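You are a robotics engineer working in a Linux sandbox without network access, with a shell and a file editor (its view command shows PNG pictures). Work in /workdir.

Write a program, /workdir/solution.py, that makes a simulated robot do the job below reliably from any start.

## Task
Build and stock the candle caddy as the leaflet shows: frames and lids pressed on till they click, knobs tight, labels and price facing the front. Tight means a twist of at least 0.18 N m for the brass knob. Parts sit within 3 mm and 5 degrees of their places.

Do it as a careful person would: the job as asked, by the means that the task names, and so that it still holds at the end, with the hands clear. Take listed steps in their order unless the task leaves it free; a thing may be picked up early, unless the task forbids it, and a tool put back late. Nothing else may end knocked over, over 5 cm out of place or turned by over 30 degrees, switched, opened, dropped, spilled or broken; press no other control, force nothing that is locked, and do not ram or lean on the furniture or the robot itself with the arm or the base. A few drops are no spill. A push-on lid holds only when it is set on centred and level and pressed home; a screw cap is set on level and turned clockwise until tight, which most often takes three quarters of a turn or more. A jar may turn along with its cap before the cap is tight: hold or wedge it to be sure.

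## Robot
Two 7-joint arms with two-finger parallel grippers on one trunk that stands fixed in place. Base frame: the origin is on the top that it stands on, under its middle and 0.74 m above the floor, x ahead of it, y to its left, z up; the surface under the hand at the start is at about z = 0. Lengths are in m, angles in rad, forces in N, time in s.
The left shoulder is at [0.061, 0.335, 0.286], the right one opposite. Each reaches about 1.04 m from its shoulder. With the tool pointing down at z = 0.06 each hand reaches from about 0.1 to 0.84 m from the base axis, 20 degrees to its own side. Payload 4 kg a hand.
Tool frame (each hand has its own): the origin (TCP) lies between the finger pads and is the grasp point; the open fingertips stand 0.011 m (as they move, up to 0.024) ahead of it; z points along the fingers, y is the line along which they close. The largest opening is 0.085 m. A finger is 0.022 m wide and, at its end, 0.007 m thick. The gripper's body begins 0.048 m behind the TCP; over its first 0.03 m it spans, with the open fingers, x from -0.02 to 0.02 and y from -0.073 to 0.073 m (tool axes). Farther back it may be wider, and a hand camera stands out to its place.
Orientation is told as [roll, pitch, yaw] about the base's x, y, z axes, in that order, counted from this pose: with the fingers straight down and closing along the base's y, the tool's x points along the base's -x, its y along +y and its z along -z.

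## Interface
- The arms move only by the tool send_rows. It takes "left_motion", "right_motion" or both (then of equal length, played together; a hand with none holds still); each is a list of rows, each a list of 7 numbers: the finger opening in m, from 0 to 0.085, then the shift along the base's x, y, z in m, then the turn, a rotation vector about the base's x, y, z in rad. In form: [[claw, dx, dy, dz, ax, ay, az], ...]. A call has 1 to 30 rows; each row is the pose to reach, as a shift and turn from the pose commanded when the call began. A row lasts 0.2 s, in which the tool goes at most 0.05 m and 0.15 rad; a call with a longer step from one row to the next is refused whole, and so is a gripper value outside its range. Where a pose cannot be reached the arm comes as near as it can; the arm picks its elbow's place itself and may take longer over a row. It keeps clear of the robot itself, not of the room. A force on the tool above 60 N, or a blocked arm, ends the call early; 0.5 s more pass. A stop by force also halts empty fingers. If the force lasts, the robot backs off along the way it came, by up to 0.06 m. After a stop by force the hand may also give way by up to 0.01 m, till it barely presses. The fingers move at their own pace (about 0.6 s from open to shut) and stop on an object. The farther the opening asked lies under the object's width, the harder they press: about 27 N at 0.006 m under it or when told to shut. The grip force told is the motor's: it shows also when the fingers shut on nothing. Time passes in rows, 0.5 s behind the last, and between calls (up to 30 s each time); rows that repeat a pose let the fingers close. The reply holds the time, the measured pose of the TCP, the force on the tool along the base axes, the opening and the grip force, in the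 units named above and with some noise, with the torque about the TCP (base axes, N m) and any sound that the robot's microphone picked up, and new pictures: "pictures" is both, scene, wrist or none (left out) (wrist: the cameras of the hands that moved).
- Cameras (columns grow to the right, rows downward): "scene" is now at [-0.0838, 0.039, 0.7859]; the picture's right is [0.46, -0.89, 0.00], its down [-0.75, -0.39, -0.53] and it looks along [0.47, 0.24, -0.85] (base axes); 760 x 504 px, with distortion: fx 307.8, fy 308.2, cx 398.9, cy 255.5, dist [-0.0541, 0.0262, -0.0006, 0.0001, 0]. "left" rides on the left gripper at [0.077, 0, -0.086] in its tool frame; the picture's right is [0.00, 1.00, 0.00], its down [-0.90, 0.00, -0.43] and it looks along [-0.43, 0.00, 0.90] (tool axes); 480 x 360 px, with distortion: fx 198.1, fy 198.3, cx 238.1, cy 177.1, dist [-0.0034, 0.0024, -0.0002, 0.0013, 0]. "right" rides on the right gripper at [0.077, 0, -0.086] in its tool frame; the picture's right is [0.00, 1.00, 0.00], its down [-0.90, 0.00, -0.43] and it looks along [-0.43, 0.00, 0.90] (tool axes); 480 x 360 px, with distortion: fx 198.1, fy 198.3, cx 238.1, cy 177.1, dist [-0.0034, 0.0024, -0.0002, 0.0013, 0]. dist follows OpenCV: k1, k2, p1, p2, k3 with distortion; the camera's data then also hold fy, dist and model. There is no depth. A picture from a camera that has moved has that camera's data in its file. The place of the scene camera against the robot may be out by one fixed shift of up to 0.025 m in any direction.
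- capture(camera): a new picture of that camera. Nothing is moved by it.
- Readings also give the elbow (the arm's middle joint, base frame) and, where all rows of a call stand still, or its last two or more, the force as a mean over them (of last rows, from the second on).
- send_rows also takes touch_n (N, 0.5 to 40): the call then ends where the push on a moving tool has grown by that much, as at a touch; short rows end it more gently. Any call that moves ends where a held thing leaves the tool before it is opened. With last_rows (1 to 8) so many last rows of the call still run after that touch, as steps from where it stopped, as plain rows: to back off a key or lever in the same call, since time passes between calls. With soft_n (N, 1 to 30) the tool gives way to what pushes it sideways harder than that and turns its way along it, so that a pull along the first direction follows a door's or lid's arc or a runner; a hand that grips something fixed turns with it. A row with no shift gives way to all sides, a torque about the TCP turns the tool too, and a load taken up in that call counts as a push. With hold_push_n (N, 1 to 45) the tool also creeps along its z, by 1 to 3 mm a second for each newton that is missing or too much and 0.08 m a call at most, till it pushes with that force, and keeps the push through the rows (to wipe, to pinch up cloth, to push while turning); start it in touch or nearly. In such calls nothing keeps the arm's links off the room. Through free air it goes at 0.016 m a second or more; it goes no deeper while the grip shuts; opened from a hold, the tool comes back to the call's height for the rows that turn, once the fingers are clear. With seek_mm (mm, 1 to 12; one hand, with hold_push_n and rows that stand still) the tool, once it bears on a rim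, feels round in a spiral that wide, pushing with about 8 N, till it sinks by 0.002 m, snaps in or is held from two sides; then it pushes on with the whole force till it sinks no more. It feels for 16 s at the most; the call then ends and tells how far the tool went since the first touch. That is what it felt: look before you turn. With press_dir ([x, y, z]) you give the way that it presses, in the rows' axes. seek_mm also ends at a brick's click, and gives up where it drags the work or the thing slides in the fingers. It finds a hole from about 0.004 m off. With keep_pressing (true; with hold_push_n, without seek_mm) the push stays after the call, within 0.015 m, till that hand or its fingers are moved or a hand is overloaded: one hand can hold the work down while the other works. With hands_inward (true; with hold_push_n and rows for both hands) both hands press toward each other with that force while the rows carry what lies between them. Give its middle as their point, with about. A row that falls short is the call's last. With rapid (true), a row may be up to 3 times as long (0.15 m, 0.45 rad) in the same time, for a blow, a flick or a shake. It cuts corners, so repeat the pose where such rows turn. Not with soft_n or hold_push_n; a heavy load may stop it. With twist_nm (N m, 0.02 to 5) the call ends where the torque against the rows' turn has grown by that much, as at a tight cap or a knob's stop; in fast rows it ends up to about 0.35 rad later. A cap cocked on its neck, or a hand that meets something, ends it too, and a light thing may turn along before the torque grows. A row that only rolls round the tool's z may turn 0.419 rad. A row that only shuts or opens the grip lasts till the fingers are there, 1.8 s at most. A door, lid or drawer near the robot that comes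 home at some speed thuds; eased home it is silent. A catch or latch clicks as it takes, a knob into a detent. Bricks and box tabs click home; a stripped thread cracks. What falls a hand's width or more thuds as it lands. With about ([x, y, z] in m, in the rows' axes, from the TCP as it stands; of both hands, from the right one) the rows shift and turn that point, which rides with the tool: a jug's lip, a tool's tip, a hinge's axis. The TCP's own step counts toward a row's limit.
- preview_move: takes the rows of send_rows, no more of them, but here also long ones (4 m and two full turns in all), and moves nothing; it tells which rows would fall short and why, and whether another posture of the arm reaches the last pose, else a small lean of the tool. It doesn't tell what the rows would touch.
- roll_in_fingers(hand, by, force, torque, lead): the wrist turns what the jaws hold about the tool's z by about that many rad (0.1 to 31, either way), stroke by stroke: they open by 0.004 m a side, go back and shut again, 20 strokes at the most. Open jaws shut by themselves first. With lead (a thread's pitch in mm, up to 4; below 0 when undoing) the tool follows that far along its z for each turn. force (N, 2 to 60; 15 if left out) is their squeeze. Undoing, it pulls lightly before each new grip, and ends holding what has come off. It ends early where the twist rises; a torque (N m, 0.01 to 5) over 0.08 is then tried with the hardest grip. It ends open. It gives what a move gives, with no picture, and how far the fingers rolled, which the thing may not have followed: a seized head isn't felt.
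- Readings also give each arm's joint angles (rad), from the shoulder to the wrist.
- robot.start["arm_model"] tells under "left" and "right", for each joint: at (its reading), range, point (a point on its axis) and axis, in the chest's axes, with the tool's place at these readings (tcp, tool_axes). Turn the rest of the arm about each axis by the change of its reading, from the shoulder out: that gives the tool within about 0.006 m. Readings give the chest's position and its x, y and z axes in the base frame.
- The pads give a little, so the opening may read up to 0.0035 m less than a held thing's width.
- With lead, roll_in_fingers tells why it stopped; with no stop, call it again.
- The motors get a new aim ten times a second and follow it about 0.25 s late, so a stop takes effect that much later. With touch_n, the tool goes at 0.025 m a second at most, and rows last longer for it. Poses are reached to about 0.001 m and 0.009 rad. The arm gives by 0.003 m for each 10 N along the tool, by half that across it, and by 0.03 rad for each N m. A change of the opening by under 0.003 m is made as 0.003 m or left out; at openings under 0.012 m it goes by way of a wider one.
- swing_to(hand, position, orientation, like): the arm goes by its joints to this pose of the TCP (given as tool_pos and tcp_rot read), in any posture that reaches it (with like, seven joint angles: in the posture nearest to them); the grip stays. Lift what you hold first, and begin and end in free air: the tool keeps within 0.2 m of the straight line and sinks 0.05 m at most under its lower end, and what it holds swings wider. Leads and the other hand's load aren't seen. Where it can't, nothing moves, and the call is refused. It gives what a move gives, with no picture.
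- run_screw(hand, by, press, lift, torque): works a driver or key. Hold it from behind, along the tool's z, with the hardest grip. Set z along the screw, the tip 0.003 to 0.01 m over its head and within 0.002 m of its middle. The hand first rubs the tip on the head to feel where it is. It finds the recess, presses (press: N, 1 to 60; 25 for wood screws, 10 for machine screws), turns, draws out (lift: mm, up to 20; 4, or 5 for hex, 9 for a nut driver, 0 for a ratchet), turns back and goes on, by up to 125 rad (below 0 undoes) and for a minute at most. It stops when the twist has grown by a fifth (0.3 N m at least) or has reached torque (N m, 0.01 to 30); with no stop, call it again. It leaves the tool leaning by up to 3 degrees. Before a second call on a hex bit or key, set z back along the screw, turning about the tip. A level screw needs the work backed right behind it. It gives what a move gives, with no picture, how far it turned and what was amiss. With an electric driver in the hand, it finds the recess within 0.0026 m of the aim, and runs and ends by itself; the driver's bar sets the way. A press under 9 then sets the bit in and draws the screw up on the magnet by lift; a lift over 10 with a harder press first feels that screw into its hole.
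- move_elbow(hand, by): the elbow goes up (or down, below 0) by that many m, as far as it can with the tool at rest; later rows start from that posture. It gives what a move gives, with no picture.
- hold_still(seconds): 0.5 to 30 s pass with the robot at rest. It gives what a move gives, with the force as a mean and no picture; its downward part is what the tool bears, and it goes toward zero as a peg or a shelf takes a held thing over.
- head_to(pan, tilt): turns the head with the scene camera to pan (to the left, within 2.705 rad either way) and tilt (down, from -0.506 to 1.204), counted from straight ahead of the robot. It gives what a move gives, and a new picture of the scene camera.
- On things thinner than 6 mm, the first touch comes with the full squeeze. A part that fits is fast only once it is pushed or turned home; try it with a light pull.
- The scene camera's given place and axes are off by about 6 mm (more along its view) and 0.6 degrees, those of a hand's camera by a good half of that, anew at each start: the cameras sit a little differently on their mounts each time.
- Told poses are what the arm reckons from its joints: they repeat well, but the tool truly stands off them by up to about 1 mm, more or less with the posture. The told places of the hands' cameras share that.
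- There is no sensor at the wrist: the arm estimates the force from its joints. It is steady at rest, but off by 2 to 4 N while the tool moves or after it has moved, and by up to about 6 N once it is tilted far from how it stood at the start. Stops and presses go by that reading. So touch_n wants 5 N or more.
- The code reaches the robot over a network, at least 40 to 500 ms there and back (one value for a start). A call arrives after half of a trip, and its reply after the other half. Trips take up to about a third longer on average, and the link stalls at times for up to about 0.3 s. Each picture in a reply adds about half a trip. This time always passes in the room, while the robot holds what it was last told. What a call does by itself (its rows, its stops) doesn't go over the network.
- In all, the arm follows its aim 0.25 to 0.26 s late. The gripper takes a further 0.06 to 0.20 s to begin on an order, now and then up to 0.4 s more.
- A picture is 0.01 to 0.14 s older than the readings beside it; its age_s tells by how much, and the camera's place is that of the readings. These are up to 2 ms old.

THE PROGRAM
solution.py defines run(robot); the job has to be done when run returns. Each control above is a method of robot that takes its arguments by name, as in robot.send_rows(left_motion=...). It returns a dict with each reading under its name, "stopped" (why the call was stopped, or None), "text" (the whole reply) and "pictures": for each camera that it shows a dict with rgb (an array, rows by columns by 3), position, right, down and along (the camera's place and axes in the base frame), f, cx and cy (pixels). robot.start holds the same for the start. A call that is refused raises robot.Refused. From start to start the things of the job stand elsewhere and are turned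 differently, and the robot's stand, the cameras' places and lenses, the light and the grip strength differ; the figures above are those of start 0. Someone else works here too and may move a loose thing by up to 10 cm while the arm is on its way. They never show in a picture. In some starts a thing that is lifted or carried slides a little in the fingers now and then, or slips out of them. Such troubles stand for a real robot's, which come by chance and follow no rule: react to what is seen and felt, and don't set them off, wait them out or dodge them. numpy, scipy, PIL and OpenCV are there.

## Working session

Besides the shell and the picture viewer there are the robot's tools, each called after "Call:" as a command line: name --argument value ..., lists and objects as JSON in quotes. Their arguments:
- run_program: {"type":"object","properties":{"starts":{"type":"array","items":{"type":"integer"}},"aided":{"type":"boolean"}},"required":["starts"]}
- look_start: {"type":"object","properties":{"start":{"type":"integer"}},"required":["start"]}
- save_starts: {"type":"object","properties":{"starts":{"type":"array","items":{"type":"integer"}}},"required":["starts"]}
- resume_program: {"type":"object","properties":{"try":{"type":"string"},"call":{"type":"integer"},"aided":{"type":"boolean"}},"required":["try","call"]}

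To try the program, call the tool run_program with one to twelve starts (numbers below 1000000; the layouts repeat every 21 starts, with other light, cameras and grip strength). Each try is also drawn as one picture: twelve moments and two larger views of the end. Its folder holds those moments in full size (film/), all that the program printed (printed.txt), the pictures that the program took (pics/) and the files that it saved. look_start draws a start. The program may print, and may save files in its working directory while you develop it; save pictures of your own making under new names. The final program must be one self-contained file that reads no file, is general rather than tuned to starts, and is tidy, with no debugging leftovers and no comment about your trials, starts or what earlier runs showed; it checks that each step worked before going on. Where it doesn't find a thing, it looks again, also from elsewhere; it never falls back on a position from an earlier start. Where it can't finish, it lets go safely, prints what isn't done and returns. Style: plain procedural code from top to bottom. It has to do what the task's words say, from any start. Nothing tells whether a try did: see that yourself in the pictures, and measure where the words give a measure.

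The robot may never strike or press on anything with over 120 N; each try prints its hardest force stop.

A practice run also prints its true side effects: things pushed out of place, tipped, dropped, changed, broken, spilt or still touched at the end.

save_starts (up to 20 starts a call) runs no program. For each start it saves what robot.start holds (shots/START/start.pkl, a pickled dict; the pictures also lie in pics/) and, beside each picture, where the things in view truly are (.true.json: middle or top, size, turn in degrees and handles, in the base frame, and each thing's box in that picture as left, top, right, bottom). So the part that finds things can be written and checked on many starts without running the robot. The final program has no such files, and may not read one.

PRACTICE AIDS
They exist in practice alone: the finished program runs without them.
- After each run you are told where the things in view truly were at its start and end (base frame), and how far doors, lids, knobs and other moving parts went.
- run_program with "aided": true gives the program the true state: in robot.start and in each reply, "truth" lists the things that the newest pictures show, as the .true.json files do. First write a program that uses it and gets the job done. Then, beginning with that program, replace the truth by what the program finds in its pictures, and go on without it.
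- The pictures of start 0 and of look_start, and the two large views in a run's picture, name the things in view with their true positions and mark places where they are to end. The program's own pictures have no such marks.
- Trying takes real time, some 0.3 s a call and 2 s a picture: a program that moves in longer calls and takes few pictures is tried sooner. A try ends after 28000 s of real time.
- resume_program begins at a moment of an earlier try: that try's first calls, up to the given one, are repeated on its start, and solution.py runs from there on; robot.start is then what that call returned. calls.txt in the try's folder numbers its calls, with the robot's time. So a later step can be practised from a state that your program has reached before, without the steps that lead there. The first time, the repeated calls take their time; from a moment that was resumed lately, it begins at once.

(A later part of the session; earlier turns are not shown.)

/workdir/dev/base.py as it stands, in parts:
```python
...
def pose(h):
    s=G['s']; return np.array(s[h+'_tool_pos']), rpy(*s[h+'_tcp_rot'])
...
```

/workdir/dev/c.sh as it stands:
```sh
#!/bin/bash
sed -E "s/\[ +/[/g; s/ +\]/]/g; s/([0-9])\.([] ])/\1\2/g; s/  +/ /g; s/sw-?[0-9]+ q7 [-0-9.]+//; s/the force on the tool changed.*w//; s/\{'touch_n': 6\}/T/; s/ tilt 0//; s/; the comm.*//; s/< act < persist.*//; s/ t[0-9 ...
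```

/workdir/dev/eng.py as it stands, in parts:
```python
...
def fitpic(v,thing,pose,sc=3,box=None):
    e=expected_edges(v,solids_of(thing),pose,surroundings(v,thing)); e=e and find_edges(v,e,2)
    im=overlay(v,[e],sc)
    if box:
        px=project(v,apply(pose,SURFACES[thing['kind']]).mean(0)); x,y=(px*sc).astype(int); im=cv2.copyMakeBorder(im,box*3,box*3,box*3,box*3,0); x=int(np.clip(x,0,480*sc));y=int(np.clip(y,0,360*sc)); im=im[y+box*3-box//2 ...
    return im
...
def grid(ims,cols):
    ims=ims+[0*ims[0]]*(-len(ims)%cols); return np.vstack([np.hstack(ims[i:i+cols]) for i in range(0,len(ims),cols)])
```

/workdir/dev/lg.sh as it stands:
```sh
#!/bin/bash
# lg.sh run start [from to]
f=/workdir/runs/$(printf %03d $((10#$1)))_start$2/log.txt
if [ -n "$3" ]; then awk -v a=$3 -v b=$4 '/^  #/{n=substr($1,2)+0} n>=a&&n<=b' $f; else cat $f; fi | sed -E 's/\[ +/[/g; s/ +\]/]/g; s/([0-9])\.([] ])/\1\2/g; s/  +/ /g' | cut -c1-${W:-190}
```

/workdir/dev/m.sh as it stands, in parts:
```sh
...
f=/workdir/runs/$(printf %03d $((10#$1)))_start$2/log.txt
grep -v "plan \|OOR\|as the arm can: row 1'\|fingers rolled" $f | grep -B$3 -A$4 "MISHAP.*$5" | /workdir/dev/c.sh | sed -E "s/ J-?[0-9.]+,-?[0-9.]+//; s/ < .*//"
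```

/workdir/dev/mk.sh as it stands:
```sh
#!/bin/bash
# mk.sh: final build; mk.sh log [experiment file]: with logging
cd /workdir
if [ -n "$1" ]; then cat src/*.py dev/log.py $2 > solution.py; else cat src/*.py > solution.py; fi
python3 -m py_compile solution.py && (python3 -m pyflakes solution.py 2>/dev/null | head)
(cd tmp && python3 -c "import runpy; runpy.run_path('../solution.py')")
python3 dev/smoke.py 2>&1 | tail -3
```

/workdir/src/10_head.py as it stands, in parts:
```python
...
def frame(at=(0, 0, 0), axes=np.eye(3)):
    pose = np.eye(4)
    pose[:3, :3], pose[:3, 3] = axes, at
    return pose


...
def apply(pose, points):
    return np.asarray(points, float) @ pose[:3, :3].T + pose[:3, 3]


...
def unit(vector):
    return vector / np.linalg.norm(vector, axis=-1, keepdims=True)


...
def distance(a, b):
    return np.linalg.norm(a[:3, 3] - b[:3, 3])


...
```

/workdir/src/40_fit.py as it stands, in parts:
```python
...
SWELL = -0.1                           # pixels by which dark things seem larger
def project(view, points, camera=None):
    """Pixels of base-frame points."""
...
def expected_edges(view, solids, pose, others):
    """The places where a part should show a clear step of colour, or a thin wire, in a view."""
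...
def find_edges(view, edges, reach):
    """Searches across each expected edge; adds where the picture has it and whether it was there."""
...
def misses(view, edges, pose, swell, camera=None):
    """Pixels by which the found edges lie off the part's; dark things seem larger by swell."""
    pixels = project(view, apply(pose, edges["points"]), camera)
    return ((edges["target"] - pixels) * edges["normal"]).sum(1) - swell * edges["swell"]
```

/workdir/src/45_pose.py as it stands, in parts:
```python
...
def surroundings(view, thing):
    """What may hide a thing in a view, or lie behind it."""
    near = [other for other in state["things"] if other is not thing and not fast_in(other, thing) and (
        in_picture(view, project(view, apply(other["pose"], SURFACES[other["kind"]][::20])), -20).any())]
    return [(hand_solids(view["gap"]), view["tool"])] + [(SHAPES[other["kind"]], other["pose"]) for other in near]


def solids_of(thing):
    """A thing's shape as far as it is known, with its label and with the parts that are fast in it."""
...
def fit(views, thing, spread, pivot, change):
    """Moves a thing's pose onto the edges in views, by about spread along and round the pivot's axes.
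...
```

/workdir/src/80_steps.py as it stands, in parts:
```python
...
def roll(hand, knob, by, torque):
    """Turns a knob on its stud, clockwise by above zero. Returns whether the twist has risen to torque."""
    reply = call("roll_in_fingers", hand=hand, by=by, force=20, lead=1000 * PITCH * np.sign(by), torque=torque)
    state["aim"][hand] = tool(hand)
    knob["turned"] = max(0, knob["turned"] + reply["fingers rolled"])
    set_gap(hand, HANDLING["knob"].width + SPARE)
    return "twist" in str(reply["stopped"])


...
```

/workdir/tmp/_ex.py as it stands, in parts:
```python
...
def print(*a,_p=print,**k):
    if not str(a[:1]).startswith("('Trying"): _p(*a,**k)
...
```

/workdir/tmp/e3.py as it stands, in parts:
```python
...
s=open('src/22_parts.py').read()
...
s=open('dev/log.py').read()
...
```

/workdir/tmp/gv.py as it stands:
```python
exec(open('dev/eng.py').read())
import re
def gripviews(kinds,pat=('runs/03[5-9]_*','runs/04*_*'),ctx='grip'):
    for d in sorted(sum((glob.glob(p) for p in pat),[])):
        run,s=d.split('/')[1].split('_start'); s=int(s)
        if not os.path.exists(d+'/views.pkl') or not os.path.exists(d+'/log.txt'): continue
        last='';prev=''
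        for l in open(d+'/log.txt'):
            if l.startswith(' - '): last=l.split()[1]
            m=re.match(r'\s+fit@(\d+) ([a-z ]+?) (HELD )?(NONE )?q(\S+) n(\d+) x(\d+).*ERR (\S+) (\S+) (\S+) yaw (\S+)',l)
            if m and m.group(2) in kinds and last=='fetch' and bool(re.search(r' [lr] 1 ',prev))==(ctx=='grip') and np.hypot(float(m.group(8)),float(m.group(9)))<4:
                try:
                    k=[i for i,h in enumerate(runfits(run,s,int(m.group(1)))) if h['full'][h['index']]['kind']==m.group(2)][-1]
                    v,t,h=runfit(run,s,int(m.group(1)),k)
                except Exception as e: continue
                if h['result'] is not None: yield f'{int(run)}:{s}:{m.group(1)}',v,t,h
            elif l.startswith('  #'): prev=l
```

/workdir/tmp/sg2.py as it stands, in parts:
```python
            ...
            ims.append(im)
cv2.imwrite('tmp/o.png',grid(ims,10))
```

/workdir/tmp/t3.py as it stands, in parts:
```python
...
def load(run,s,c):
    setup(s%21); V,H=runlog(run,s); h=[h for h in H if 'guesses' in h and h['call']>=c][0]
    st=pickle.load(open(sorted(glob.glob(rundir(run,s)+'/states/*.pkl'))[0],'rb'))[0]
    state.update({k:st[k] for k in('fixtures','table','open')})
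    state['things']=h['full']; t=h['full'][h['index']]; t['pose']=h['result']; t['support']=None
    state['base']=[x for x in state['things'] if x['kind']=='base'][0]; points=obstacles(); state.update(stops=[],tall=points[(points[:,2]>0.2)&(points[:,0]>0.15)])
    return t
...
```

```bash
cd /workdir; for r in 036_start42 039_start77 039_start82 040_start96; do echo "== $r"; awk '/== install knob/{k=1} /== install (sign|lid|bar|frame|tier|green|brown)/{k=0} k' runs/$r/log.txt | grep -B3 -A2 HEARD | grep "^  #\|stud\|fit\|^--" | sed -E "s/\{'by': ([0-9]+).*\}/\1/; s/roll_in_fingers/ROLL/; s/J-?[0-9.]+,-?[0-9.]+//; s/its thread and is still held//" | dev/c.sh | head -34; done
```

```text
== 036_start42
 fit@472 knob HELD q0.84 n26 x5 moved [0.3 0.1 -0.1] [-6 7 0] at [357.2 80.7 291.3] ERR 0.2 -0.3 0.3 yaw 0.0
 #473 l 3 T p[357 80.9 294.2] F[2 0 -0] gap25.6  
 #474 l 1 p[356.6 81.6 293.7] F[1 0 -0] gap25.6  
 #475 l 14 T p[356.1 81.2 283.1] F[1 -1 1] gap25.6  STOP  HEARD pop
 #476 l ROLL 3 p[357.1 81.5 282.6] F[2 -1 -1] gap38.0  HEARD snap
 #477 l 1 p[357.1 81.5 282.6] F[2 -2 -1] gap42.0  
== 039_start77
 #636 l 1 p[321 93.2 293.5] F[2 -2 -2] gap25.6  
 #637 l 1 p[319.8 92.6 294.3] F[2 -1 -2] gap25.6  
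 #638 l 1 p[320.2 94.3 293.2] F[2 -1 -1] gap25.6  
 #639 l 14 T p[320.1 94 283.3] F[3 -1 1] gap25.6  STOP  HEARD pop
 #640 l ROLL 3 p[318.8 95.7 282.8] F[3 -2 -0] gap38.7  HEARD snap
 #641 l 1 p[318.9 95.8 282.8] F[3 -2 -0] gap41.6  
--
 #644 l 21 p[318.9 96.3 352] F[2 -2 -1] gap41.6  
 #645 l 6 p[318.8 96.4 352.9] F[3 -1 0] gap41.6  
 #646 l 5 T p[318.8 96 282.3] F[2 -1 -0] gap41.6  
 #647 l ROLL 16 p[318.8 95.7 282.7] F[3 -1 -1] gap25.6  STOP it has come off HEARD pop
 #648 l 1 p[318.8 95.7 282.7] F[4 -1 -1] gap41.6  HEARD snap
 #649 l 4 p[318.4 95.8 353.1] F[3 -1 -1] gap41.6  
 #650 l 6 p[318.6 95.7 352.5] F[2 -1 -1] gap41.6  
 #651 l 5 T p[318.8 95.4 281.4] F[2 -2 -0] gap41.3  
 #652 l ROLL 16 p[318.6 94.3 278.7] F[3 -1 -0] gap38.4  HEARD pop
 #653 l 1 p[318.6 94.4 278.7] F[3 -1 -0] gap41.3  
--
 #655 l 21 p[318.5 95.1 353] F[2 -2 0] gap41.3  
 #656 l 9 p[318.5 95.6 353.1] F[2 -1 -1] gap41.3  
 #657 l 5 T p[319 96 279.6] F[2 -1 0] gap41.3  
 #658 l ROLL 16 p[318.7 92.9 276.8] F[3 -1 0] gap39.0  STOP the twist at the wrist rose to the torque ask HEARD snap
 #659 l 1 p[318.7 92.9 276.8] F[3 -1 0] gap41.9  
 #660 l 4 p[318.5 93 347.2] F[2 -1 -0] gap41.9  
 #661 l 16 p[318.8 95.3 352.6] F[3 -1 -1] gap41.9  
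 #662 l 5 T p[319.1 95 277.5] F[2 -1 0] gap41.9  
 #663 l ROLL 2 p[319.2 93.5 277.6] F[2 -1 0] gap39.0  STOP the twist at the wrist rose to the torque ask HEARD pop
 #664 l 1 p[319.2 93.5 277.6] F[2 -1 0] gap42.2  
--
 #747 l 21 p[310.1 382.7 353.7] F[2 -1 -1] gap41.3  
 #748 l 9 p[309.9 382.9 354.5] F[3 -1 -0] gap41.3  
 #749 l 5 T p[309.9 382.5 278.5] F[3 -1 0] gap41.3  
 #750 l ROLL 16 p[310.5 384.3 277.6] F[2 0 0] gap25.0  STOP it has come off HEARD snap, pop
 #751 l 1 p[310.5 384.3 277.5] F[2 -0 0] gap41.3  HEARD snap
== 039_start82
 #487 l 15 p[393.9 179 318.6] F[1 0 -2] gap25.2  
 #488 l 1 p[394.5 179.7 318.5] F[0 0 -2] gap31.3  HEARD thud
 #490 l 1 p[394.5 179.7 318.4] F[0 0 -2] gap18.4  
--
 fit@1168 knob HELD q0.88 n30 x5 moved [1.1 0.3 -0.6] [-5 33 0] at [285.7 392.4 290.2] ERR 0.7 -0.6 0.2 yaw 0.0
 #1169 l 3 T p[283.8 392.1 293.1] F[0 2 -3] gap25.7  
 #1170 l 14 T p[284.1 391.9 283.2] F[1 0 -3] gap25.7  STOP 
 #1171 l ROLL 3 p[284.5 394.3 282.3] F[-2 0 -1] gap25.7  STOP it has come off HEARD pop
 #1172 l 1 p[284.4 394.3 282.3] F[-1 0 -1] gap41.1  
== 040_start96
 #602 l 1 p[411.4 77 292.2] F[0 0 -1] gap25.5  
 #603 l 1 p[412.1 78.4 292.1] F[-0 -0 -2] gap25.5  
 #604 l 1 p[411.3 77.8 293] F[-0 0 -2] gap25.5  
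 #605 l 14 T p[411.8 77.7 283.6] F[0 0 -0] gap25.5  STOP  HEARD pop
 #606 l ROLL 3 p[412.7 77.5 283] F[-1 1 -1] gap38.8  HEARD snap
 #607 l 1 p[412.7 77.4 283] F[-1 1 -1] gap41.6  
--
 #662 l 21 p[380.5 367.2 353.5] F[-1 0 -0] gap42.0  
 #663 l 6 p[381 367.6 353.6] F[-1 0 -1] gap42.0  
 #664 l 5 T p[381.1 367.4 282.6] F[-1 1 -0] gap42.0  
 #665 l ROLL 16 p[379.8 366.3 281.5] F[-1 -0 0] gap25.5  STOP it has come off HEARD pop
 #666 l 1 p[379.8 366.3 281.4] F[-1 -0 0] gap42.0  HEARD snap
 #667 l 4 p[379.4 366.4 351.3] F[-1 0 -1] gap42.0  
 #668 l 6 p[381.1 367.4 352.9] F[-1 -1 -0] gap42.0  
```

```bash
cd /workdir; cat dev/score.py
```

```text
import pickle,sys,glob,numpy as np
def score(T):
    by=lambda n:[t for t in T if n in t['name']]
    b=by('base')[0]; yaw=np.radians(b['yaw']); F=by('frame')
    ex=np.array([np.cos(yaw),np.sin(yaw)])
    if len(F)==2:
        d=np.array(F[0]['centre'][:2])-F[1]['centre'][:2]; d/=np.linalg.norm(d); ex=d*np.sign(d@ex)
    ey=np.array([-ex[1],ex[0]]); o=np.array(b['centre'][:2])+0.007*ey
    if len(F)==2: o=(o+np.array(F[0]['centre'][:2])+F[1]['centre'][:2])/3
    y0=np.degrees(np.arctan2(ex[1],ex[0]))
    G={'brown':[(-85,0,43),(85,0,43),(50,0,162)],'green':[(0,0,43),(-50,0,162)],'tier':[(0,0,142)],'bar':[(0,0,242)],'sign':[(0,-57.6,25)],'knob':[(-145,0,262),(145,0,262)],'frame':[(-145,0,137),(145,0,137)]}
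    out=[]
    for n,gs in G.items():
        for t in by(n):
            c=np.array(t['centre']); l=1000*np.array([(c[:2]-o)@ex,(c[:2]-o)@ey,c[2]])
            e=min((l-g for g in gs),key=np.linalg.norm); dy=(t['yaw']-y0+180)%360-180
            if n in('tier','bar','frame'): dy=(dy+90)%180-90
            if n=='knob': dy=0
            out.append((n,e,dy,t.get('tilt',0)))
    return out
if __name__=='__main__':
  for d in sorted(glob.glob(f'runs/{sys.argv[1]}_*')):
    V,_=pickle.load(open(d+'/views.pkl','rb')); T=max((v['truth'] for v in V[-3:][::-1]),key=len)
    try: S=score(T)
    except Exception as e: print(d,'?',e); continue
    print(d[5:],len(S),' '.join(f"{n[:2]}({e[0]:.1f},{e[1]:.1f},{e[2]:.0f}|{dy:.0f},{t})" for n,e,dy,t in S if np.linalg.norm(e)>1.4 or abs(dy)>1.6 or t))
```

```bash
cd /workdir; cat > tmp/a.py <<'EOF'
import pickle,glob
for d in ['039_start82','039_start77','040_start94','035_start47','039_start87']:
    V,_=pickle.load(open('runs/'+d+'/views.pkl','rb'))
    print('==',d)
    for v in V[-1:]:
        for t in v['truth']:
            if any(k in t['name'] for k in('frame','knob','bar','base','tier')): print(v['call'],{k:x for k,x in t.items() if k not in('box',)})
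EOF
python3 tmp/a.py | cut -c1-260; tail -5 runs/039_start82/calls.txt; ls runs/039_start82 runs/039_start82/film | head -40
```

```text
== 039_start82
1220 {'name': 'caddy base', 'centre': [0.299, 0.248, 0.018], 'size': [0.304, 0.114, 0.036], 'yaw': 93.0, 'tilt': 0, 'foot_top_z': [0.0, 0.036]}
1220 {'name': 'upper tier', 'centre': [0.292, 0.249, 0.142], 'size': [0.316, 0.06, 0.027], 'yaw': 93.0, 'tilt': 0, 'foot_top_z': [0.128, 0.155]}
1220 {'name': 'wooden handle bar', 'centre': [0.292, 0.249, 0.242], 'size': [0.326, 0.022, 0.016], 'yaw': 93.0, 'tilt': 0, 'foot_top_z': [0.234, 0.25]}
1220 {'name': 'end frame', 'centre': [0.284, 0.393, 0.137], 'size': [0.012, 0.096, 0.25], 'yaw': -88.0, 'tilt': 0, 'foot_top_z': [0.012, 0.262]}
1220 {'name': 'brass knob', 'centre': [0.267, 0.211, 0.025], 'size': [0.026, 0.026, 0.024], 'yaw': -134.0, 'tilt': 90, 'foot_top_z': [0.009, 0.041]}
1220 {'name': 'end frame', 'centre': [0.3, 0.103, 0.137], 'size': [0.012, 0.096, 0.25], 'yaw': 93.0, 'tilt': 0, 'foot_top_z': [0.012, 0.262]}
1220 {'name': 'brass knob', 'centre': [0.284, 0.393, 0.262], 'size': [0.026, 0.026, 0.024], 'yaw': 30.0, 'tilt': 0, 'foot_top_z': [0.25, 0.274]}
== 039_start77
829 {'name': 'caddy base', 'centre': [0.321, 0.238, 0.018], 'size': [0.304, 0.114, 0.036], 'yaw': 92.0, 'tilt': 0, 'foot_top_z': [0.0, 0.036]}
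829 {'name': 'upper tier', 'centre': [0.315, 0.237, 0.142], 'size': [0.316, 0.06, 0.027], 'yaw': 92.0, 'tilt': 0, 'foot_top_z': [0.128, 0.155]}
829 {'name': 'wooden handle bar', 'centre': [0.313, 0.237, 0.242], 'size': [0.326, 0.022, 0.016], 'yaw': 92.0, 'tilt': 0, 'foot_top_z': [0.234, 0.25]}
829 {'name': 'end frame', 'centre': [0.31, 0.383, 0.137], 'size': [0.012, 0.096, 0.25], 'yaw': -88.0, 'tilt': 0, 'foot_top_z': [0.012, 0.262]}
829 {'name': 'brass knob', 'centre': [0.318, 0.093, 0.262], 'size': [0.026, 0.026, 0.024], 'yaw': 109.0, 'tilt': 0, 'foot_top_z': [0.25, 0.274]}
829 {'name': 'end frame', 'centre': [0.318, 0.093, 0.137], 'size': [0.012, 0.096, 0.25], 'yaw': 92.0, 'tilt': 0, 'foot_top_z': [0.012, 0.262]}
829 {'name': 'brass knob', 'centre': [0.31, 0.383, 0.262], 'size': [0.026, 0.026, 0.024], 'yaw': 76.0, 'tilt': 0, 'foot_top_z': [0.25, 0.274]}
== 040_start94
1365 {'name': 'caddy base', 'centre': [0.295, 0.235, 0.018], 'size': [0.304, 0.114, 0.036], 'yaw': 79.0, 'tilt': 0, 'foot_top_z': [0.0, 0.036]}
1365 {'name': 'upper tier', 'centre': [0.29, 0.238, 0.142], 'size': [0.316, 0.06, 0.027], 'yaw': 79.0, 'tilt': 0, 'foot_top_z': [0.128, 0.156]}
1365 {'name': 'wooden handle bar', 'centre': [0.287, 0.238, 0.243], 'size': [0.326, 0.022, 0.016], 'yaw': -100.0, 'tilt': 0, 'foot_top_z': [0.234, 0.251]}
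1365 {'name': 'end frame', 'centre': [0.315, 0.379, 0.137], 'size': [0.012, 0.096, 0.25], 'yaw': -101.0, 'tilt': 0, 'foot_top_z': [0.012, 0.262]}
1365 {'name': 'brass knob', 'centre': [0.261, 0.095, 0.263], 'size': [0.026, 0.026, 0.024], 'yaw': -150.0, 'tilt': 0, 'foot_top_z': [0.251, 0.275]}
1365 {'name': 'end frame', 'centre': [0.261, 0.094, 0.138], 'size': [0.012, 0.096, 0.25], 'yaw': 79.0, 'tilt': 0, 'foot_top_z': [0.013, 0.263]}
1365 {'name': 'brass knob', 'centre': [0.315, 0.379, 0.262], 'size': [0.026, 0.026, 0.024], 'yaw': -135.0, 'tilt': 0, 'foot_top_z': [0.25, 0.274]}
== 035_start47
721 {'name': 'caddy base', 'centre': [0.391, 0.219, 0.018], 'size': [0.304, 0.114, 0.036], 'yaw': 98.0, 'tilt': 0, 'foot_top_z': [0.0, 0.036]}
721 {'name': 'upper tier', 'centre': [0.385, 0.21, 0.143], 'size': [0.316, 0.06, 0.027], 'yaw': 98.0, 'tilt': 0, 'foot_top_z': [0.129, 0.157]}
721 {'name': 'wooden handle bar', 'centre': [0.386, 0.198, 0.256], 'size': [0.326, 0.022, 0.016], 'yaw': 97.0, 'tilt': 5, 'foot_top_z': [0.233, 0.279]}
721 {'name': 'end frame', 'centre': [0.364, 0.354, 0.137], 'size': [0.012, 0.096, 0.25], 'yaw': 98.0, 'tilt': 4, 'foot_top_z': [0.012, 0.262]}
721 {'name': 'brass knob', 'centre': [0.405, 0.054, 0.263], 'size': [0.026, 0.026, 0.024], 'yaw': 59.0, 'tilt': 5, 'foot_top_z': [0.249, 0.277]}
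721 {'name': 'end frame', 'centre': [0.404, 0.065, 0.138], 'size': [0.012, 0.096, 0.25], 'yaw': 98.0, 'tilt': 5, 'foot_top_z': [0.013, 0.264]}
721 {'name': 'brass knob', 'centre': [0.58, 0.563, 0.012], 'size': [0.026, 0.026, 0.024], 'yaw': 98.0, 'tilt': 0, 'foot_top_z': [0.0, 0.024]}
== 039_start87
681 {'name': 'caddy base', 'centre': [0.39, 0.273, 0.018], 'size': [0.304, 0.114, 0.036], 'yaw': 90.0, 'tilt': 0, 'foot_top_z': [0.0, 0.036]}
681 {'name': 'upper tier', 'centre': [0.384, 0.274, 0.142], 'size': [0.316, 0.06, 0.027], 'yaw': 90.0, 'tilt': 0, 'foot_top_z': [0.128, 0.155]}
681 {'name': 'wooden handle bar', 'centre': [0.382, 0.272, 0.242], 'size': [0.326, 0.022, 0.016], 'yaw': -91.0, 'tilt': 0, 'foot_top_z': [0.234, 0.25]}
681 {'name': 'end frame', 'centre': [0.383, 0.418, 0.137], 'size': [0.012, 0.096, 0.25], 'yaw': -90.0, 'tilt': 0, 'foot_top_z': [0.012, 0.262]}
681 {'name': 'brass knob', 'centre': [0.383, 0.418, 0.262], 'size': [0.026, 0.026, 0.024], 'yaw': 68.0, 'tilt': 0, 'foot_top_z': [0.25, 0.274]}
681 {'name': 'end frame', 'centre': [0.382, 0.128, 0.137], 'size': [0.012, 0.096, 0.25], 'yaw': 90.0, 'tilt': 0, 'foot_top_z': [0.012, 0.262]}
681 {'name': 'brass knob', 'centre': [0.382, 0.128, 0.262], 'size': [0.026, 0.026, 0.024], 'yaw': 21.0, 'tilt': 0, 'foot_top_z': [0.25, 0.274]}
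1218 2346.6 s send_rows
1219 2347.9 s hold_still
1220 2348.2 s capture
1221 2350.6 s send_rows
1222 2354.0 s swing_to
runs/039_start82:
calls.txt
film
film.png
log.txt
pics
printed.txt
solution.py
states
views.pkl

runs/039_start82/film:
00_0s.png
01_59s.png
02_107s.png
03_231s.png
04_354s.png
05_545s.png
06_753s.png
07_932s.png
08_1147s.png
09_1565s.png
10_1924s.png
11_2354s.png
```

```bash
cd /workdir; cat > tmp/a.py <<'EOF'
import glob,re,os,collections
C=collections.Counter()
for d in sorted(glob.glob('runs/03[1-9]_*')+glob.glob('runs/04*_*')):
    if not os.path.exists(d+'/log.txt'): continue
    steps=[];sub=''
    for l in open(d+'/log.txt'):
        if l.startswith('== install'): steps.append([l.split()[2 if 'candle' not in l else 3],''])
        if l.startswith(' - '): sub=l.split()[1]
        if 'HEARD' in l and steps:
            for w in l.split('HEARD ')[1].strip().split(', '):
                steps[-1][1]+={'snap':'s','pop':'P','thud':''}.get(w,'['+w+']')
                C[steps[-1][0],sub,w]+=1
    bal=sum(s.count('s')-s.count('P') for k,s in steps); exp=sum(k in('lid','frame') for k,s in steps)
    odd=[f'{k}:{s[:14]}' for k,s in steps if s.count('s')-s.count('P')!=(k in('lid','frame'))]
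    if odd: print(d[5:],bal,exp,odd)
for k,v in sorted(C.items()): print(k,v)
EOF
python3 tmp/a.py
```

```text
035_start43 3 4 ['frame:']
035_start47 5 7 ['knob:PPsP']
038_start63 2 3 ['lid:']
038_start65 2 3 ['frame:']
038_start67 2 3 ['lid:']
038_start68 2 3 ['frame:']
038_start70 1 3 ['lid:', 'frame:']
038_start71 2 3 ['lid:']
038_start72 2 3 ['frame:']
038_start73 2 3 ['lid:']
039_start77 7 7 ['knob:PsPsPsP', 'knob:sPs']
039_start81 6 7 ['lid:']
039_start82 6 7 ['tier:P', 'lid:ss', 'knob:P']
039_start85 6 7 ['knob:PPsPs']
040_start92 7 6 ['candle:[crash]']
040_start94 5 7 ['knob:PsP', 'knob:PsPsPsPsPsPsPs']
040_start95 3 5 ['frame:', 'frame:']
('bar', 'set_down', 'thud') 2
('candle', 'set_down', 'crash') 1
('candle', 'set_down', 'thud') 11
('frame', 'fetch', 'thud') 1
('frame', 'set_down', 'snap') 124
('frame', 'set_down', 'thud') 6
('knob', 'screw_on', 'pop') 67
('knob', 'screw_on', 'snap') 63
('knob', 'set_down', 'pop') 24
('knob', 'set_down', 'snap') 22
('knob', 'set_down', 'thud') 4
('lid', 'press_lid', 'snap') 273
('lid', 'set_down', 'thud') 10
('sign', 'set_down', 'thud') 2
('tier', 'fetch', 'thud') 4
('tier', 'set_down', 'pop') 2
('tier', 'set_down', 'snap') 1
('tier', 'set_down', 'thud') 3
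```

```bash
cd /workdir
cat > tmp/a.py <<'EOF'
exec(open('tmp/gv.py').read())
def lengthwise(view,thing,pose,reach=2):
    e=expected_edges(view,solids_of(thing),pose,surroundings(view,thing))
    if not e: return 0,0,0
    e=find_edges(view,e,reach); m=misses(view,e,pose,SWELL); s=np.abs(misses(view,e,pose@frame((0.001,0,0)),SWELL)-m)
    ok=e['found']&(np.abs(m)<0.8); ok2=e['found']&(np.abs(m)<1.5); cross=s>0.25
    return cross.sum(),ok[cross].mean() if cross.any() else -1,ok2[cross].mean() if cross.any() else -1
rng=np.random.default_rng(0)
import sys
for kind in('bar','tier'):
  for ctx in('grip','app'):
    N=[];B=[]
    for name,v,t,h in gripviews([kind],ctx=ctx):
        if ctx=='grip' and h['spread'][0]>0.003: continue
        N.append(lengthwise(v,t,h['result'])+(name,))
        if len(N)%3==0:
            for sh in rng.uniform(0.012,0.1,2)*rng.choice([-1,1],2):
                t['pose']=h['result']@frame((sh,0,0))
                R=[fit([v],t,h['spread'],t['pose'],np.array([dx,0,0,0,0,0.])) for dx in ((0,) if ctx=='grip' else (0,-0.007,0.007))]
                P,q,n=max(R,key=lambda r:r[1])
                if distance(P,h['result'])>0.004: B.append((round(1000*sh),round(q,2))+tuple(np.round(lengthwise(v,t,P)[1:],2).tolist()))
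    A=np.array([x[:3] for x in N]); print(kind,ctx,len(A),'count',np.percentile(A[:,0],[0,5,50]),'ok',np.percentile(A[:,1],[0,3,10,50]).round(2),'ok2',np.percentile(A[:,2],[0,3,10,50]).round(2),[x[3] for x in sorted(N,key=lambda x:x[2])[:3]])
    print('   shifted',' '.join(f'{b[0]}:{b[1]:.2f}/{b[2]:.2f}/{b[3]:.2f}' for b in sorted(B)))
EOF
time python3 tmp/a.py
```

```text
bar grip 57 count [18.  32.8 51. ] ok [0.06 0.24 0.39 0.59] ok2 [0.06 0.4  0.64 0.82] ['39:79:601', '35:46:581', '36:46:496']
   shifted -89:0.82/0.00/0.06 -84:0.00/0.00/0.00 -75:0.56/0.03/0.03 -68:0.31/0.00/0.00 -66:0.91/-1.00/-1.00 -62:0.87/-1.00/-1.00 -58:0.58/0.02/0.07 -55:0.94/-1.00/-1.00 -49:0.89/-1.00/-1.00 -46:0.89/-1.00/-1.00 -43:0.89/-1.00/-1.00 -42:0.48/0.00/0.00 -38:0.90/-1.00/-1.00 -36:0.50/0.00/0.00 -33:0.95/-1.00/-1.00 -27:0.54/0.00/0.00 -25:0.92/-1.00/-1.00 -19:0.92/-1.00/-1.00 13:0.76/0.12/0.15 15:0.75/0.09/0.12 23:0.61/0.01/0.03 32:0.96/-1.00/-1.00 42:0.65/0.00/0.04 46:0.39/0.02/0.04 64:1.00/-1.00/-1.00 65:1.00/-1.00/-1.00 71:0.54/0.05/0.05 72:0.47/0.05/0.15 73:0.53/0.02/0.02 76:1.00/-1.00/-1.00 84:0.56/0.00/0.00 85:0.62/0.00/0.00 87:0.55/0.00/0.00 88:1.00/-1.00/-1.00 90:0.49/0.03/0.07 90:0.77/0.00/0.04 94:0.52/-1.00/-1.00 98:0.62/0.00/0.00
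bar app 63 count [ 0.   0.2 28. ] ok [-1.   -1.    0.53  0.9 ] ok2 [-1.   -1.    0.85  1.  ] ['35:42:497', '38:66:267', '38:71:817']
   shifted -97:0.81/0.00/0.00 -96:0.75/0.03/0.06 -95:0.63/0.00/0.00 -94:0.91/0.00/0.00 -93:0.76/0.00/0.00 -86:0.87/0.00/0.00 -84:0.67/0.06/0.09 -75:0.67/0.05/0.07 -59:0.85/0.00/0.00 -56:0.87/0.00/0.00 -54:0.70/0.04/0.09 -51:0.78/0.00/0.06 -49:0.87/0.00/0.00 -32:0.81/0.00/0.00 -30:0.80/0.00/0.00 -29:0.74/0.12/0.12 -25:0.91/0.00/0.00 -14:0.81/0.04/0.04 18:0.80/0.00/0.00 21:0.94/0.56/0.56 22:0.80/0.05/0.10 38:0.77/0.00/0.03 48:0.73/0.06/0.18 48:0.76/0.03/0.12 51:0.73/0.00/0.00 52:0.84/0.00/0.00 57:0.87/0.00/0.00 59:0.71/0.05/0.12 63:0.72/0.00/0.00 67:0.69/0.08/0.11 67:0.87/0.00/0.00 76:0.65/0.06/0.15 77:0.67/0.00/0.00 79:0.85/0.00/0.00 82:0.78/0.00/0.00 83:0.77/0.00/0.00 88:0.74/0.00/0.04 94:0.66/0.07/0.07 96:0.82/0.00/0.00 98:0.61/0.03/0.03 98:0.74/0.03/0.07
tier grip 55 count [ 67.   79.7 104. ] ok [0.48 0.6  0.7  0.82] ok2 [0.77 0.82 0.87 0.99] ['36:58:311', '35:46:407', '40:98:354']
   shifted -100:0.41/0.09/0.13 -96:0.45/0.06/0.19 -95:0.61/0.06/0.10 -92:0.58/0.34/0.34 -90:0.54/0.25/0.27 -87:0.50/0.11/0.20 -83:0.62/0.12/0.19 -61:0.86/0.90/1.00 -61:0.89/0.91/1.00 -57:0.53/0.12/0.25 -46:0.66/0.13/0.21 -44:0.55/0.14/0.26 -40:0.42/0.13/0.20 -35:0.71/0.16/0.25 -32:0.79/0.80/0.84 -17:0.67/0.16/0.26 -13:0.67/0.10/0.24 23:0.64/0.11/0.18 36:0.64/0.15/0.31 36:0.70/0.16/0.27 37:0.69/0.15/0.27 39:0.52/0.17/0.34 42:0.56/0.21/0.29 45:0.70/0.11/0.19 48:0.51/0.10/0.21 48:0.51/0.12/0.22 49:0.47/0.20/0.31 50:0.51/0.14/0.26 55:0.53/0.07/0.16 64:0.71/0.08/0.18 64:0.73/0.11/0.24 69:0.69/0.17/0.25 84:0.40/0.10/0.12 84:0.48/0.07/0.15 90:0.73/0.48/0.63 98:0.42/0.09/0.15
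tier app 53 count [ 8.  14.6 21. ] ok [0.7  0.74 0.88 1.  ] ok2 [0.74 1.   1.   1.  ] ['40:96:362', '35:40:277', '35:42:287']
   shifted -93:0.64/0.07/0.07 -89:0.65/0.22/0.26 -79:0.69/0.20/0.20 -76:0.66/0.19/0.26 -75:0.68/0.19/0.19 -71:0.48/0.10/0.14 -64:0.73/0.25/0.25 -46:0.65/0.06/0.08 -34:0.66/0.36/0.36 -20:0.81/0.36/0.36 -18:0.78/0.30/0.30 18:0.75/0.24/0.28 18:0.82/0.38/0.38 20:0.75/0.11/0.11 28:0.74/0.17/0.20 29:0.74/0.00/0.00 29:0.80/0.28/0.39 47:0.54/0.00/0.00 54:0.53/0.00/0.00 56:0.52/0.00/0.00 58:0.53/0.07/0.07 62:0.72/0.23/0.23 63:0.69/0.18/0.18 63:0.74/0.25/0.25 65:0.74/0.25/0.25 71:0.42/0.00/0.00 83:0.46/0.01/0.01 88:0.66/0.14/0.14 89:0.43/0.04/0.07 92:0.43/0.01/0.06 93:0.40/0.01/0.04 96:0.39/0.04/0.08 98:0.45/0.13/0.19
real	0m22.698s
user	0m21.996s
sys	0m0.321s
```

```bash
cd /workdir; cat dev/res.sh dev/resume.py; grep -n "== install\|DROP" runs/040_start97/log.txt | tail -4;  dev/lg.sh 40 97 735 806 | dev/c.sh | grep -v "^ #" | awk '/plan/{n++; if(n>3) next} !/plan/{n=0} 1' | head -70
```

```text
#!/bin/bash
# res.sh run:start:statecall[:resumecall[:upto[:lost]]] ... : build for resume_program (spec chosen by robot time)
cd /workdir
python3 - "$@" <<'P'
import sys,base64
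S=[]
for spec in sys.argv[1:]:
    r,s,c,rc,up,lost=(spec.split(':')+['']*3)[:6]; rc=rc or c
    d=f'runs/{int(r):03d}_start{s}'
    t=[float(l.split()[1]) for l in open(d+'/calls.txt') if l.split()[0]==rc][0]
    S.append((t,int(rc),int(up) if up else None,bool(lost),base64.b64encode(open(f'{d}/states/{c}.pkl','rb').read())))
open('tmp/_res.py','w').write(f"\n_SPECS={S!r}\n"+open('dev/resume.py').read())
P
dev/mk.sh log tmp/_res.py

def _experiment(robot):
    begin(robot)
    _,_S['calls'],UPTO,lost,blob=min(_SPECS,key=lambda s:abs(s[0]-robot.start['t']))
    st,used=_pickle.loads(__import__('base64').b64decode(blob)); state.update(st)
    if lost: state['aim']={h:tool(h) for h in HANDS}; state['gap']={h:float(reading(h,'finger_gap')) for h in HANDS}
    state.setdefault('stops',[]); state.setdefault('tall',np.zeros((0,3)))
    done=dict(zip(['base']+[s[0] for s in STEPS],used))
    try:
        for name, kind, support, at in STEPS[len(used)-1:UPTO]:
            if kind == "tier": persist(make_room)
            if lost:
                part=min((t for t in state['things'] if t['kind']==kind and not t.get('placed')),key=lambda t:apart(t['pose'],tool('left'))); part['lost']=True; lost=False
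            else: part = easiest(kind, done[support]["pose"] @ frame(at), done.values())
            persist(install, part, done[support], frame(at))
            done[name] = part
        for thing in state["things"]:
            if "home" in thing:
                persist(carry, thing, thing["home"])
        print("The caddy is built and stocked.")
    except Mishap as mishap:
        print(f"Stopped: {mishap}.")
    withdraw()
724:>>> DROP knob lift 0.75 [468.  487.1  52.7] [  0.    0.  -67.5]
816:== install knob call 636 t1497 real 1500 cpu 99
839:>>> DROP knob lift 0.39 [428.  581.5  27.9] [ -0.1   0.  -45. ]
921:== install sign call 733 t1887 real 1936 cpu 117
 fit@739 sign q0.85 n94 x19 moved [-0.7 1.3 -0] [0 -0 2] at [459.6 686.3 6] ERR 1.6 0.3 -0.0 yaw 0.2
 front@739 True turned 0.0 off camera -5 ERR 1.6 0.3 -0.0 yaw 0.2
 plan sign [0.46 0.686] None 0.1s
 - stopover
 plan stand [0.461 0.687] left e0.38 head 180 lean 0.0 0.0s
 plan sign [0.415 -0.037] right e2.64 head -90 lean 0.3 1.2s
 plan stand [0.461 0.687] left e0.46 head -0 lean 0.0 0.1s
 - fetch
 plan stand [0.461 0.687] left e0.43 head 180 lean 0.0 0.0s
 fit@742 stand q1.00 n110 x1 moved [-0.7 0.9 -0] [-0 0 -1] at [460 686.4 -0] 
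 plan stand [0.46 0.686] left e0.23 head 180 lean 0.0 0.0s
 fit@746 stand q0.99 n105 x1 moved [0.1 -1.2 0] [0 0 -4] at [461.2 686.6 -0] 
 - set_down
 fit@750 stand HELD q1.00 n102 x1 moved [0.4 0.6 -0.4] [-8 1 -1] at [448.2 59.6 51.5] 
 - let_go
 - fetch
 plan sign [0.448 0.059] right e2.54 head -90 lean 0.3 0.7s
 fit@761 sign q0.88 n147 x19 moved [1.7 -2 -0] [0 -0 -2] at [447.8 61.2 6] ERR 0.8 0.2 -0.0 yaw 0.1
 plan sign [0.448 0.061] right e1.67 head -90 lean 0.3 0.7s
 fit@765 sign q1.00 n146 x1 moved [0 0.6 0] [0 0 -3] at [447.4 60.8 6] ERR 0.4 -0.2 -0.0 yaw -0.1
 - set_down
!!! MISHAP ('the sign has slipped out',) call 768 follow < travel < set_down < bring < install 
 - search
 fit@776 sign NONE q0.00 n0 x19 moved [0 0 0] [0 0 0] at [315.8 -9.1 0] ERR -4.2 6.9 0.0 yaw 9.2
 fit@780 sign q0.98 n48 x6 moved [-6.7 7.4 0] [0 -0 -160] at [321.5 -17.2 0] ERR 1.5 -1.2 0.0 yaw -0.0
 - examine sign 1 [321.5 -17.2 0] [0 -0 164]
 examined@789 (0, 0) q0.90 n354 -> [320.1 -16.7 0] [0 -0 164.8] 16s
 TRUE middle err [0.1 -0.7 0.3] yaw 164.0
 - make_way
 - find_front
 fit@792 sign q1.00 n88 x1 moved [0.1 0.4 -0] [-0 0 -9] at [320 -17.1 0] ERR -0.0 -1.1 0.0 yaw 0.2
 front@792 False turned 0.0 off camera -7 ERR -0.0 -1.1 0.0 yaw 0.2
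 fit@795 sign q1.00 n88 x1 moved [-0.2 -0.1 -0] [-0 0 -0] at [320.1 -17.1 -0] ERR 0.1 -1.1 -0.0 yaw 0.2
 front@795 False turned 0.0 off camera 16 ERR 0.1 -1.1 -0.0 yaw 0.2
 fit@798 sign q0.99 n87 x1 moved [0.4 -0.2 -0] [-0 -0 -1] at [319.8 -16.7 -0] ERR -0.2 -0.7 -0.0 yaw 0.2
 front@798 False turned 0.0 off camera -30 ERR -0.2 -0.7 -0.0 yaw 0.2
 fit@801 sign q0.99 n117 x1 moved [-0.1 -0.4 -0] [-0 0 -3] at [320 -16.3 -0] ERR -0.0 -0.3 -0.0 yaw -0.0
 front@801 False turned 0.0 off camera -96 ERR -0.0 -0.3 -0.0 yaw -0.0
 fit@804 sign q0.99 n133 x1 moved [-0.3 0.2 -0] [-0 0 1] at [320.2 -16.6 -0] ERR 0.2 -0.6 -0.0 yaw 0.0
 front@804 False turned 0.0 off camera -119 ERR 0.2 -0.6 -0.0 yaw 0.0
 - stopover
 plan sign [0.32 -0.017] None 0.2s
 plan sign [0.32 -0.017] None 0.2s
 plan sign [0.32 -0.017] None 0.2s
!!! MISHAP ('no hand can bring the sign to its place',) call 804 stopover < take_up < bring < install 
 - make_way
 - find_front
 fit@808 sign q0.99 n87 x1 moved [0.4 0.4 -0] [-0 -0 3] at [319.7 -16.9 -0] ERR -0.3 -0.9 -0.0 yaw 0.2
 front@808 False turned 0.0 off camera -7 ERR -0.3 -0.9 -0.0 yaw 0.2
```

```bash
cd /workdir; cat > tmp/a.py <<'EOF'
exec(open('tmp/gv.py').read())
def lengthwise(view,thing,pose,reach=2):
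    e=expected_edges(view,solids_of(thing),pose,surroundings(view,thing))
    if not e: return 0,0
    e=find_edges(view,e,reach); m=misses(view,e,pose,SWELL)
    along=unit(project(view,apply(pose,e['points']+(0.001,0,0)))-e['pixels'])
    cross=np.abs((along*e['normal']).sum(1))>0.7
    return cross.sum(),e['found'][cross].mean() if cross.any() else -1,(e['found']&(np.abs(m)<1.5))[cross].mean() if cross.any() else -1
rng=np.random.default_rng(0); ims=[]
for kind in('bar','tier'):
  for ctx in('grip','app'):
    N=[];B=[]
    for name,v,t,h in gripviews([kind],ctx=ctx):
        if ctx=='grip' and h['spread'][0]>0.003: continue
        N.append(lengthwise(v,t,h['result'])+(name,))
        if 0<=N[-1][2]<0.6 and len(ims)<8:
            im=fitpic(v,t,h['result'],2)[:360,240:720].copy(); cv2.putText(im,name+' %d %.2f %.2f'%N[-1][:3],(5,15),0,0.5,(0,0,255)); ims.append(im)
        if len(N)%2==0:
            for sh in rng.uniform(0.012,0.1,2)*rng.choice([-1,1],2):
                t['pose']=h['result']@frame((sh,0,0))
                R=[fit([v],t,h['spread'],t['pose'],np.array([dx,0,0,0,0,0.])) for dx in ((0,) if ctx=='grip' else (0,-0.007,0.007))]
                P,q,n=max(R,key=lambda r:r[1])
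                if distance(P,h['result'])>0.004 and q>0.42: B.append((round(1000*sh),round(q,2))+tuple(np.round(lengthwise(v,t,P),2).tolist()))
    A=np.array([x[:3] for x in N if x[0]>0]); print(kind,ctx,len(A),'count',np.percentile(A[:,0],[0,5,50]),'found',np.percentile(A[:,1],[0,3,10,50]).round(2),'ok2',np.percentile(A[:,2],[0,3,10,50]).round(2))
    B=np.array([b for b in B if b[2]>0]); print('   shifted',len(B),'found',np.percentile(B[:,3],[50,75,90,100]),'ok2',np.percentile(B[:,4],[50,75,90,100]))
cv2.imwrite('tmp/o.png',grid(ims,4))
EOF
time python3 tmp/a.py; dev/lg.sh 40 97 762 772 | dev/c.sh | grep "^ #\|TEXT\|>>"
```

```text
bar grip 57 count [ 9.  9. 25.] found [0.04 0.47 0.76 0.96] ok2 [0.   0.45 0.62 0.85]
   shifted 33 found [0.   0.19 0.33 0.33] ok2 [0.   0.12 0.24 0.33]
bar app 63 count [ 4.  7. 19.] found [0.47 0.83 0.93 1.  ] ok2 [0.47 0.81 0.91 1.  ]
   shifted 61 found [0.   0.   0.17 0.44] ok2 [0.   0.   0.17 0.44]
tier grip 55 count [47.  55.7 68. ] found [0.88 0.99 1.   1.  ] ok2 [0.56 0.74 0.8  0.99]
   shifted 49 found [0.16  0.27  0.652 1.   ] ok2 [0.11  0.24  0.652 1.   ]
tier app 53 count [ 8.  14.6 21. ] found [1. 1. 1. 1.] ok2 [0.74 1.   1.   1.  ]
   shifted 47 found [0.18  0.265 0.412 0.93 ] ok2 [0.18  0.24  0.376 0.93 ]
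 #762 r 5 T p[454.4 68.5 39.1] F[1 -1 -2] gap75.9  J0.8,0.0
 #763 r 1 p[454.5 68.6 39.5] F[1 -0 -2] gap60.1  J0.8,0.0
 #766 r 4 p[454.8 68.7 109.7] F[-0 -1 -2] gap60.1  J0.8,-0.0
 #767 r 7 p[356.1 -30.3 319.6] F[0 -1 -3] gap60.1  J0.8,-0.0
 #768 r 21 p[316.9 1.5 318.6] F[-0 1 -2] gap52.8  J0.9,-0.2 STOP the held thing left the tool
 #770 r 3 p[316.7 1.8 368.9] F[0 1 -3] gap52.8  J0.9,-0.2
 #771 r 1 p[316.7 1.4 380.1] F[-0 0 -4] gap52.8  J0.9,-0.2
 #772 r swing_to p[419.8 -330.4 659.5] F[-1 1 -2] gap52.8  J0.0,0.0
real	0m26.349s
user	0m26.264s
sys	0m0.228s
```

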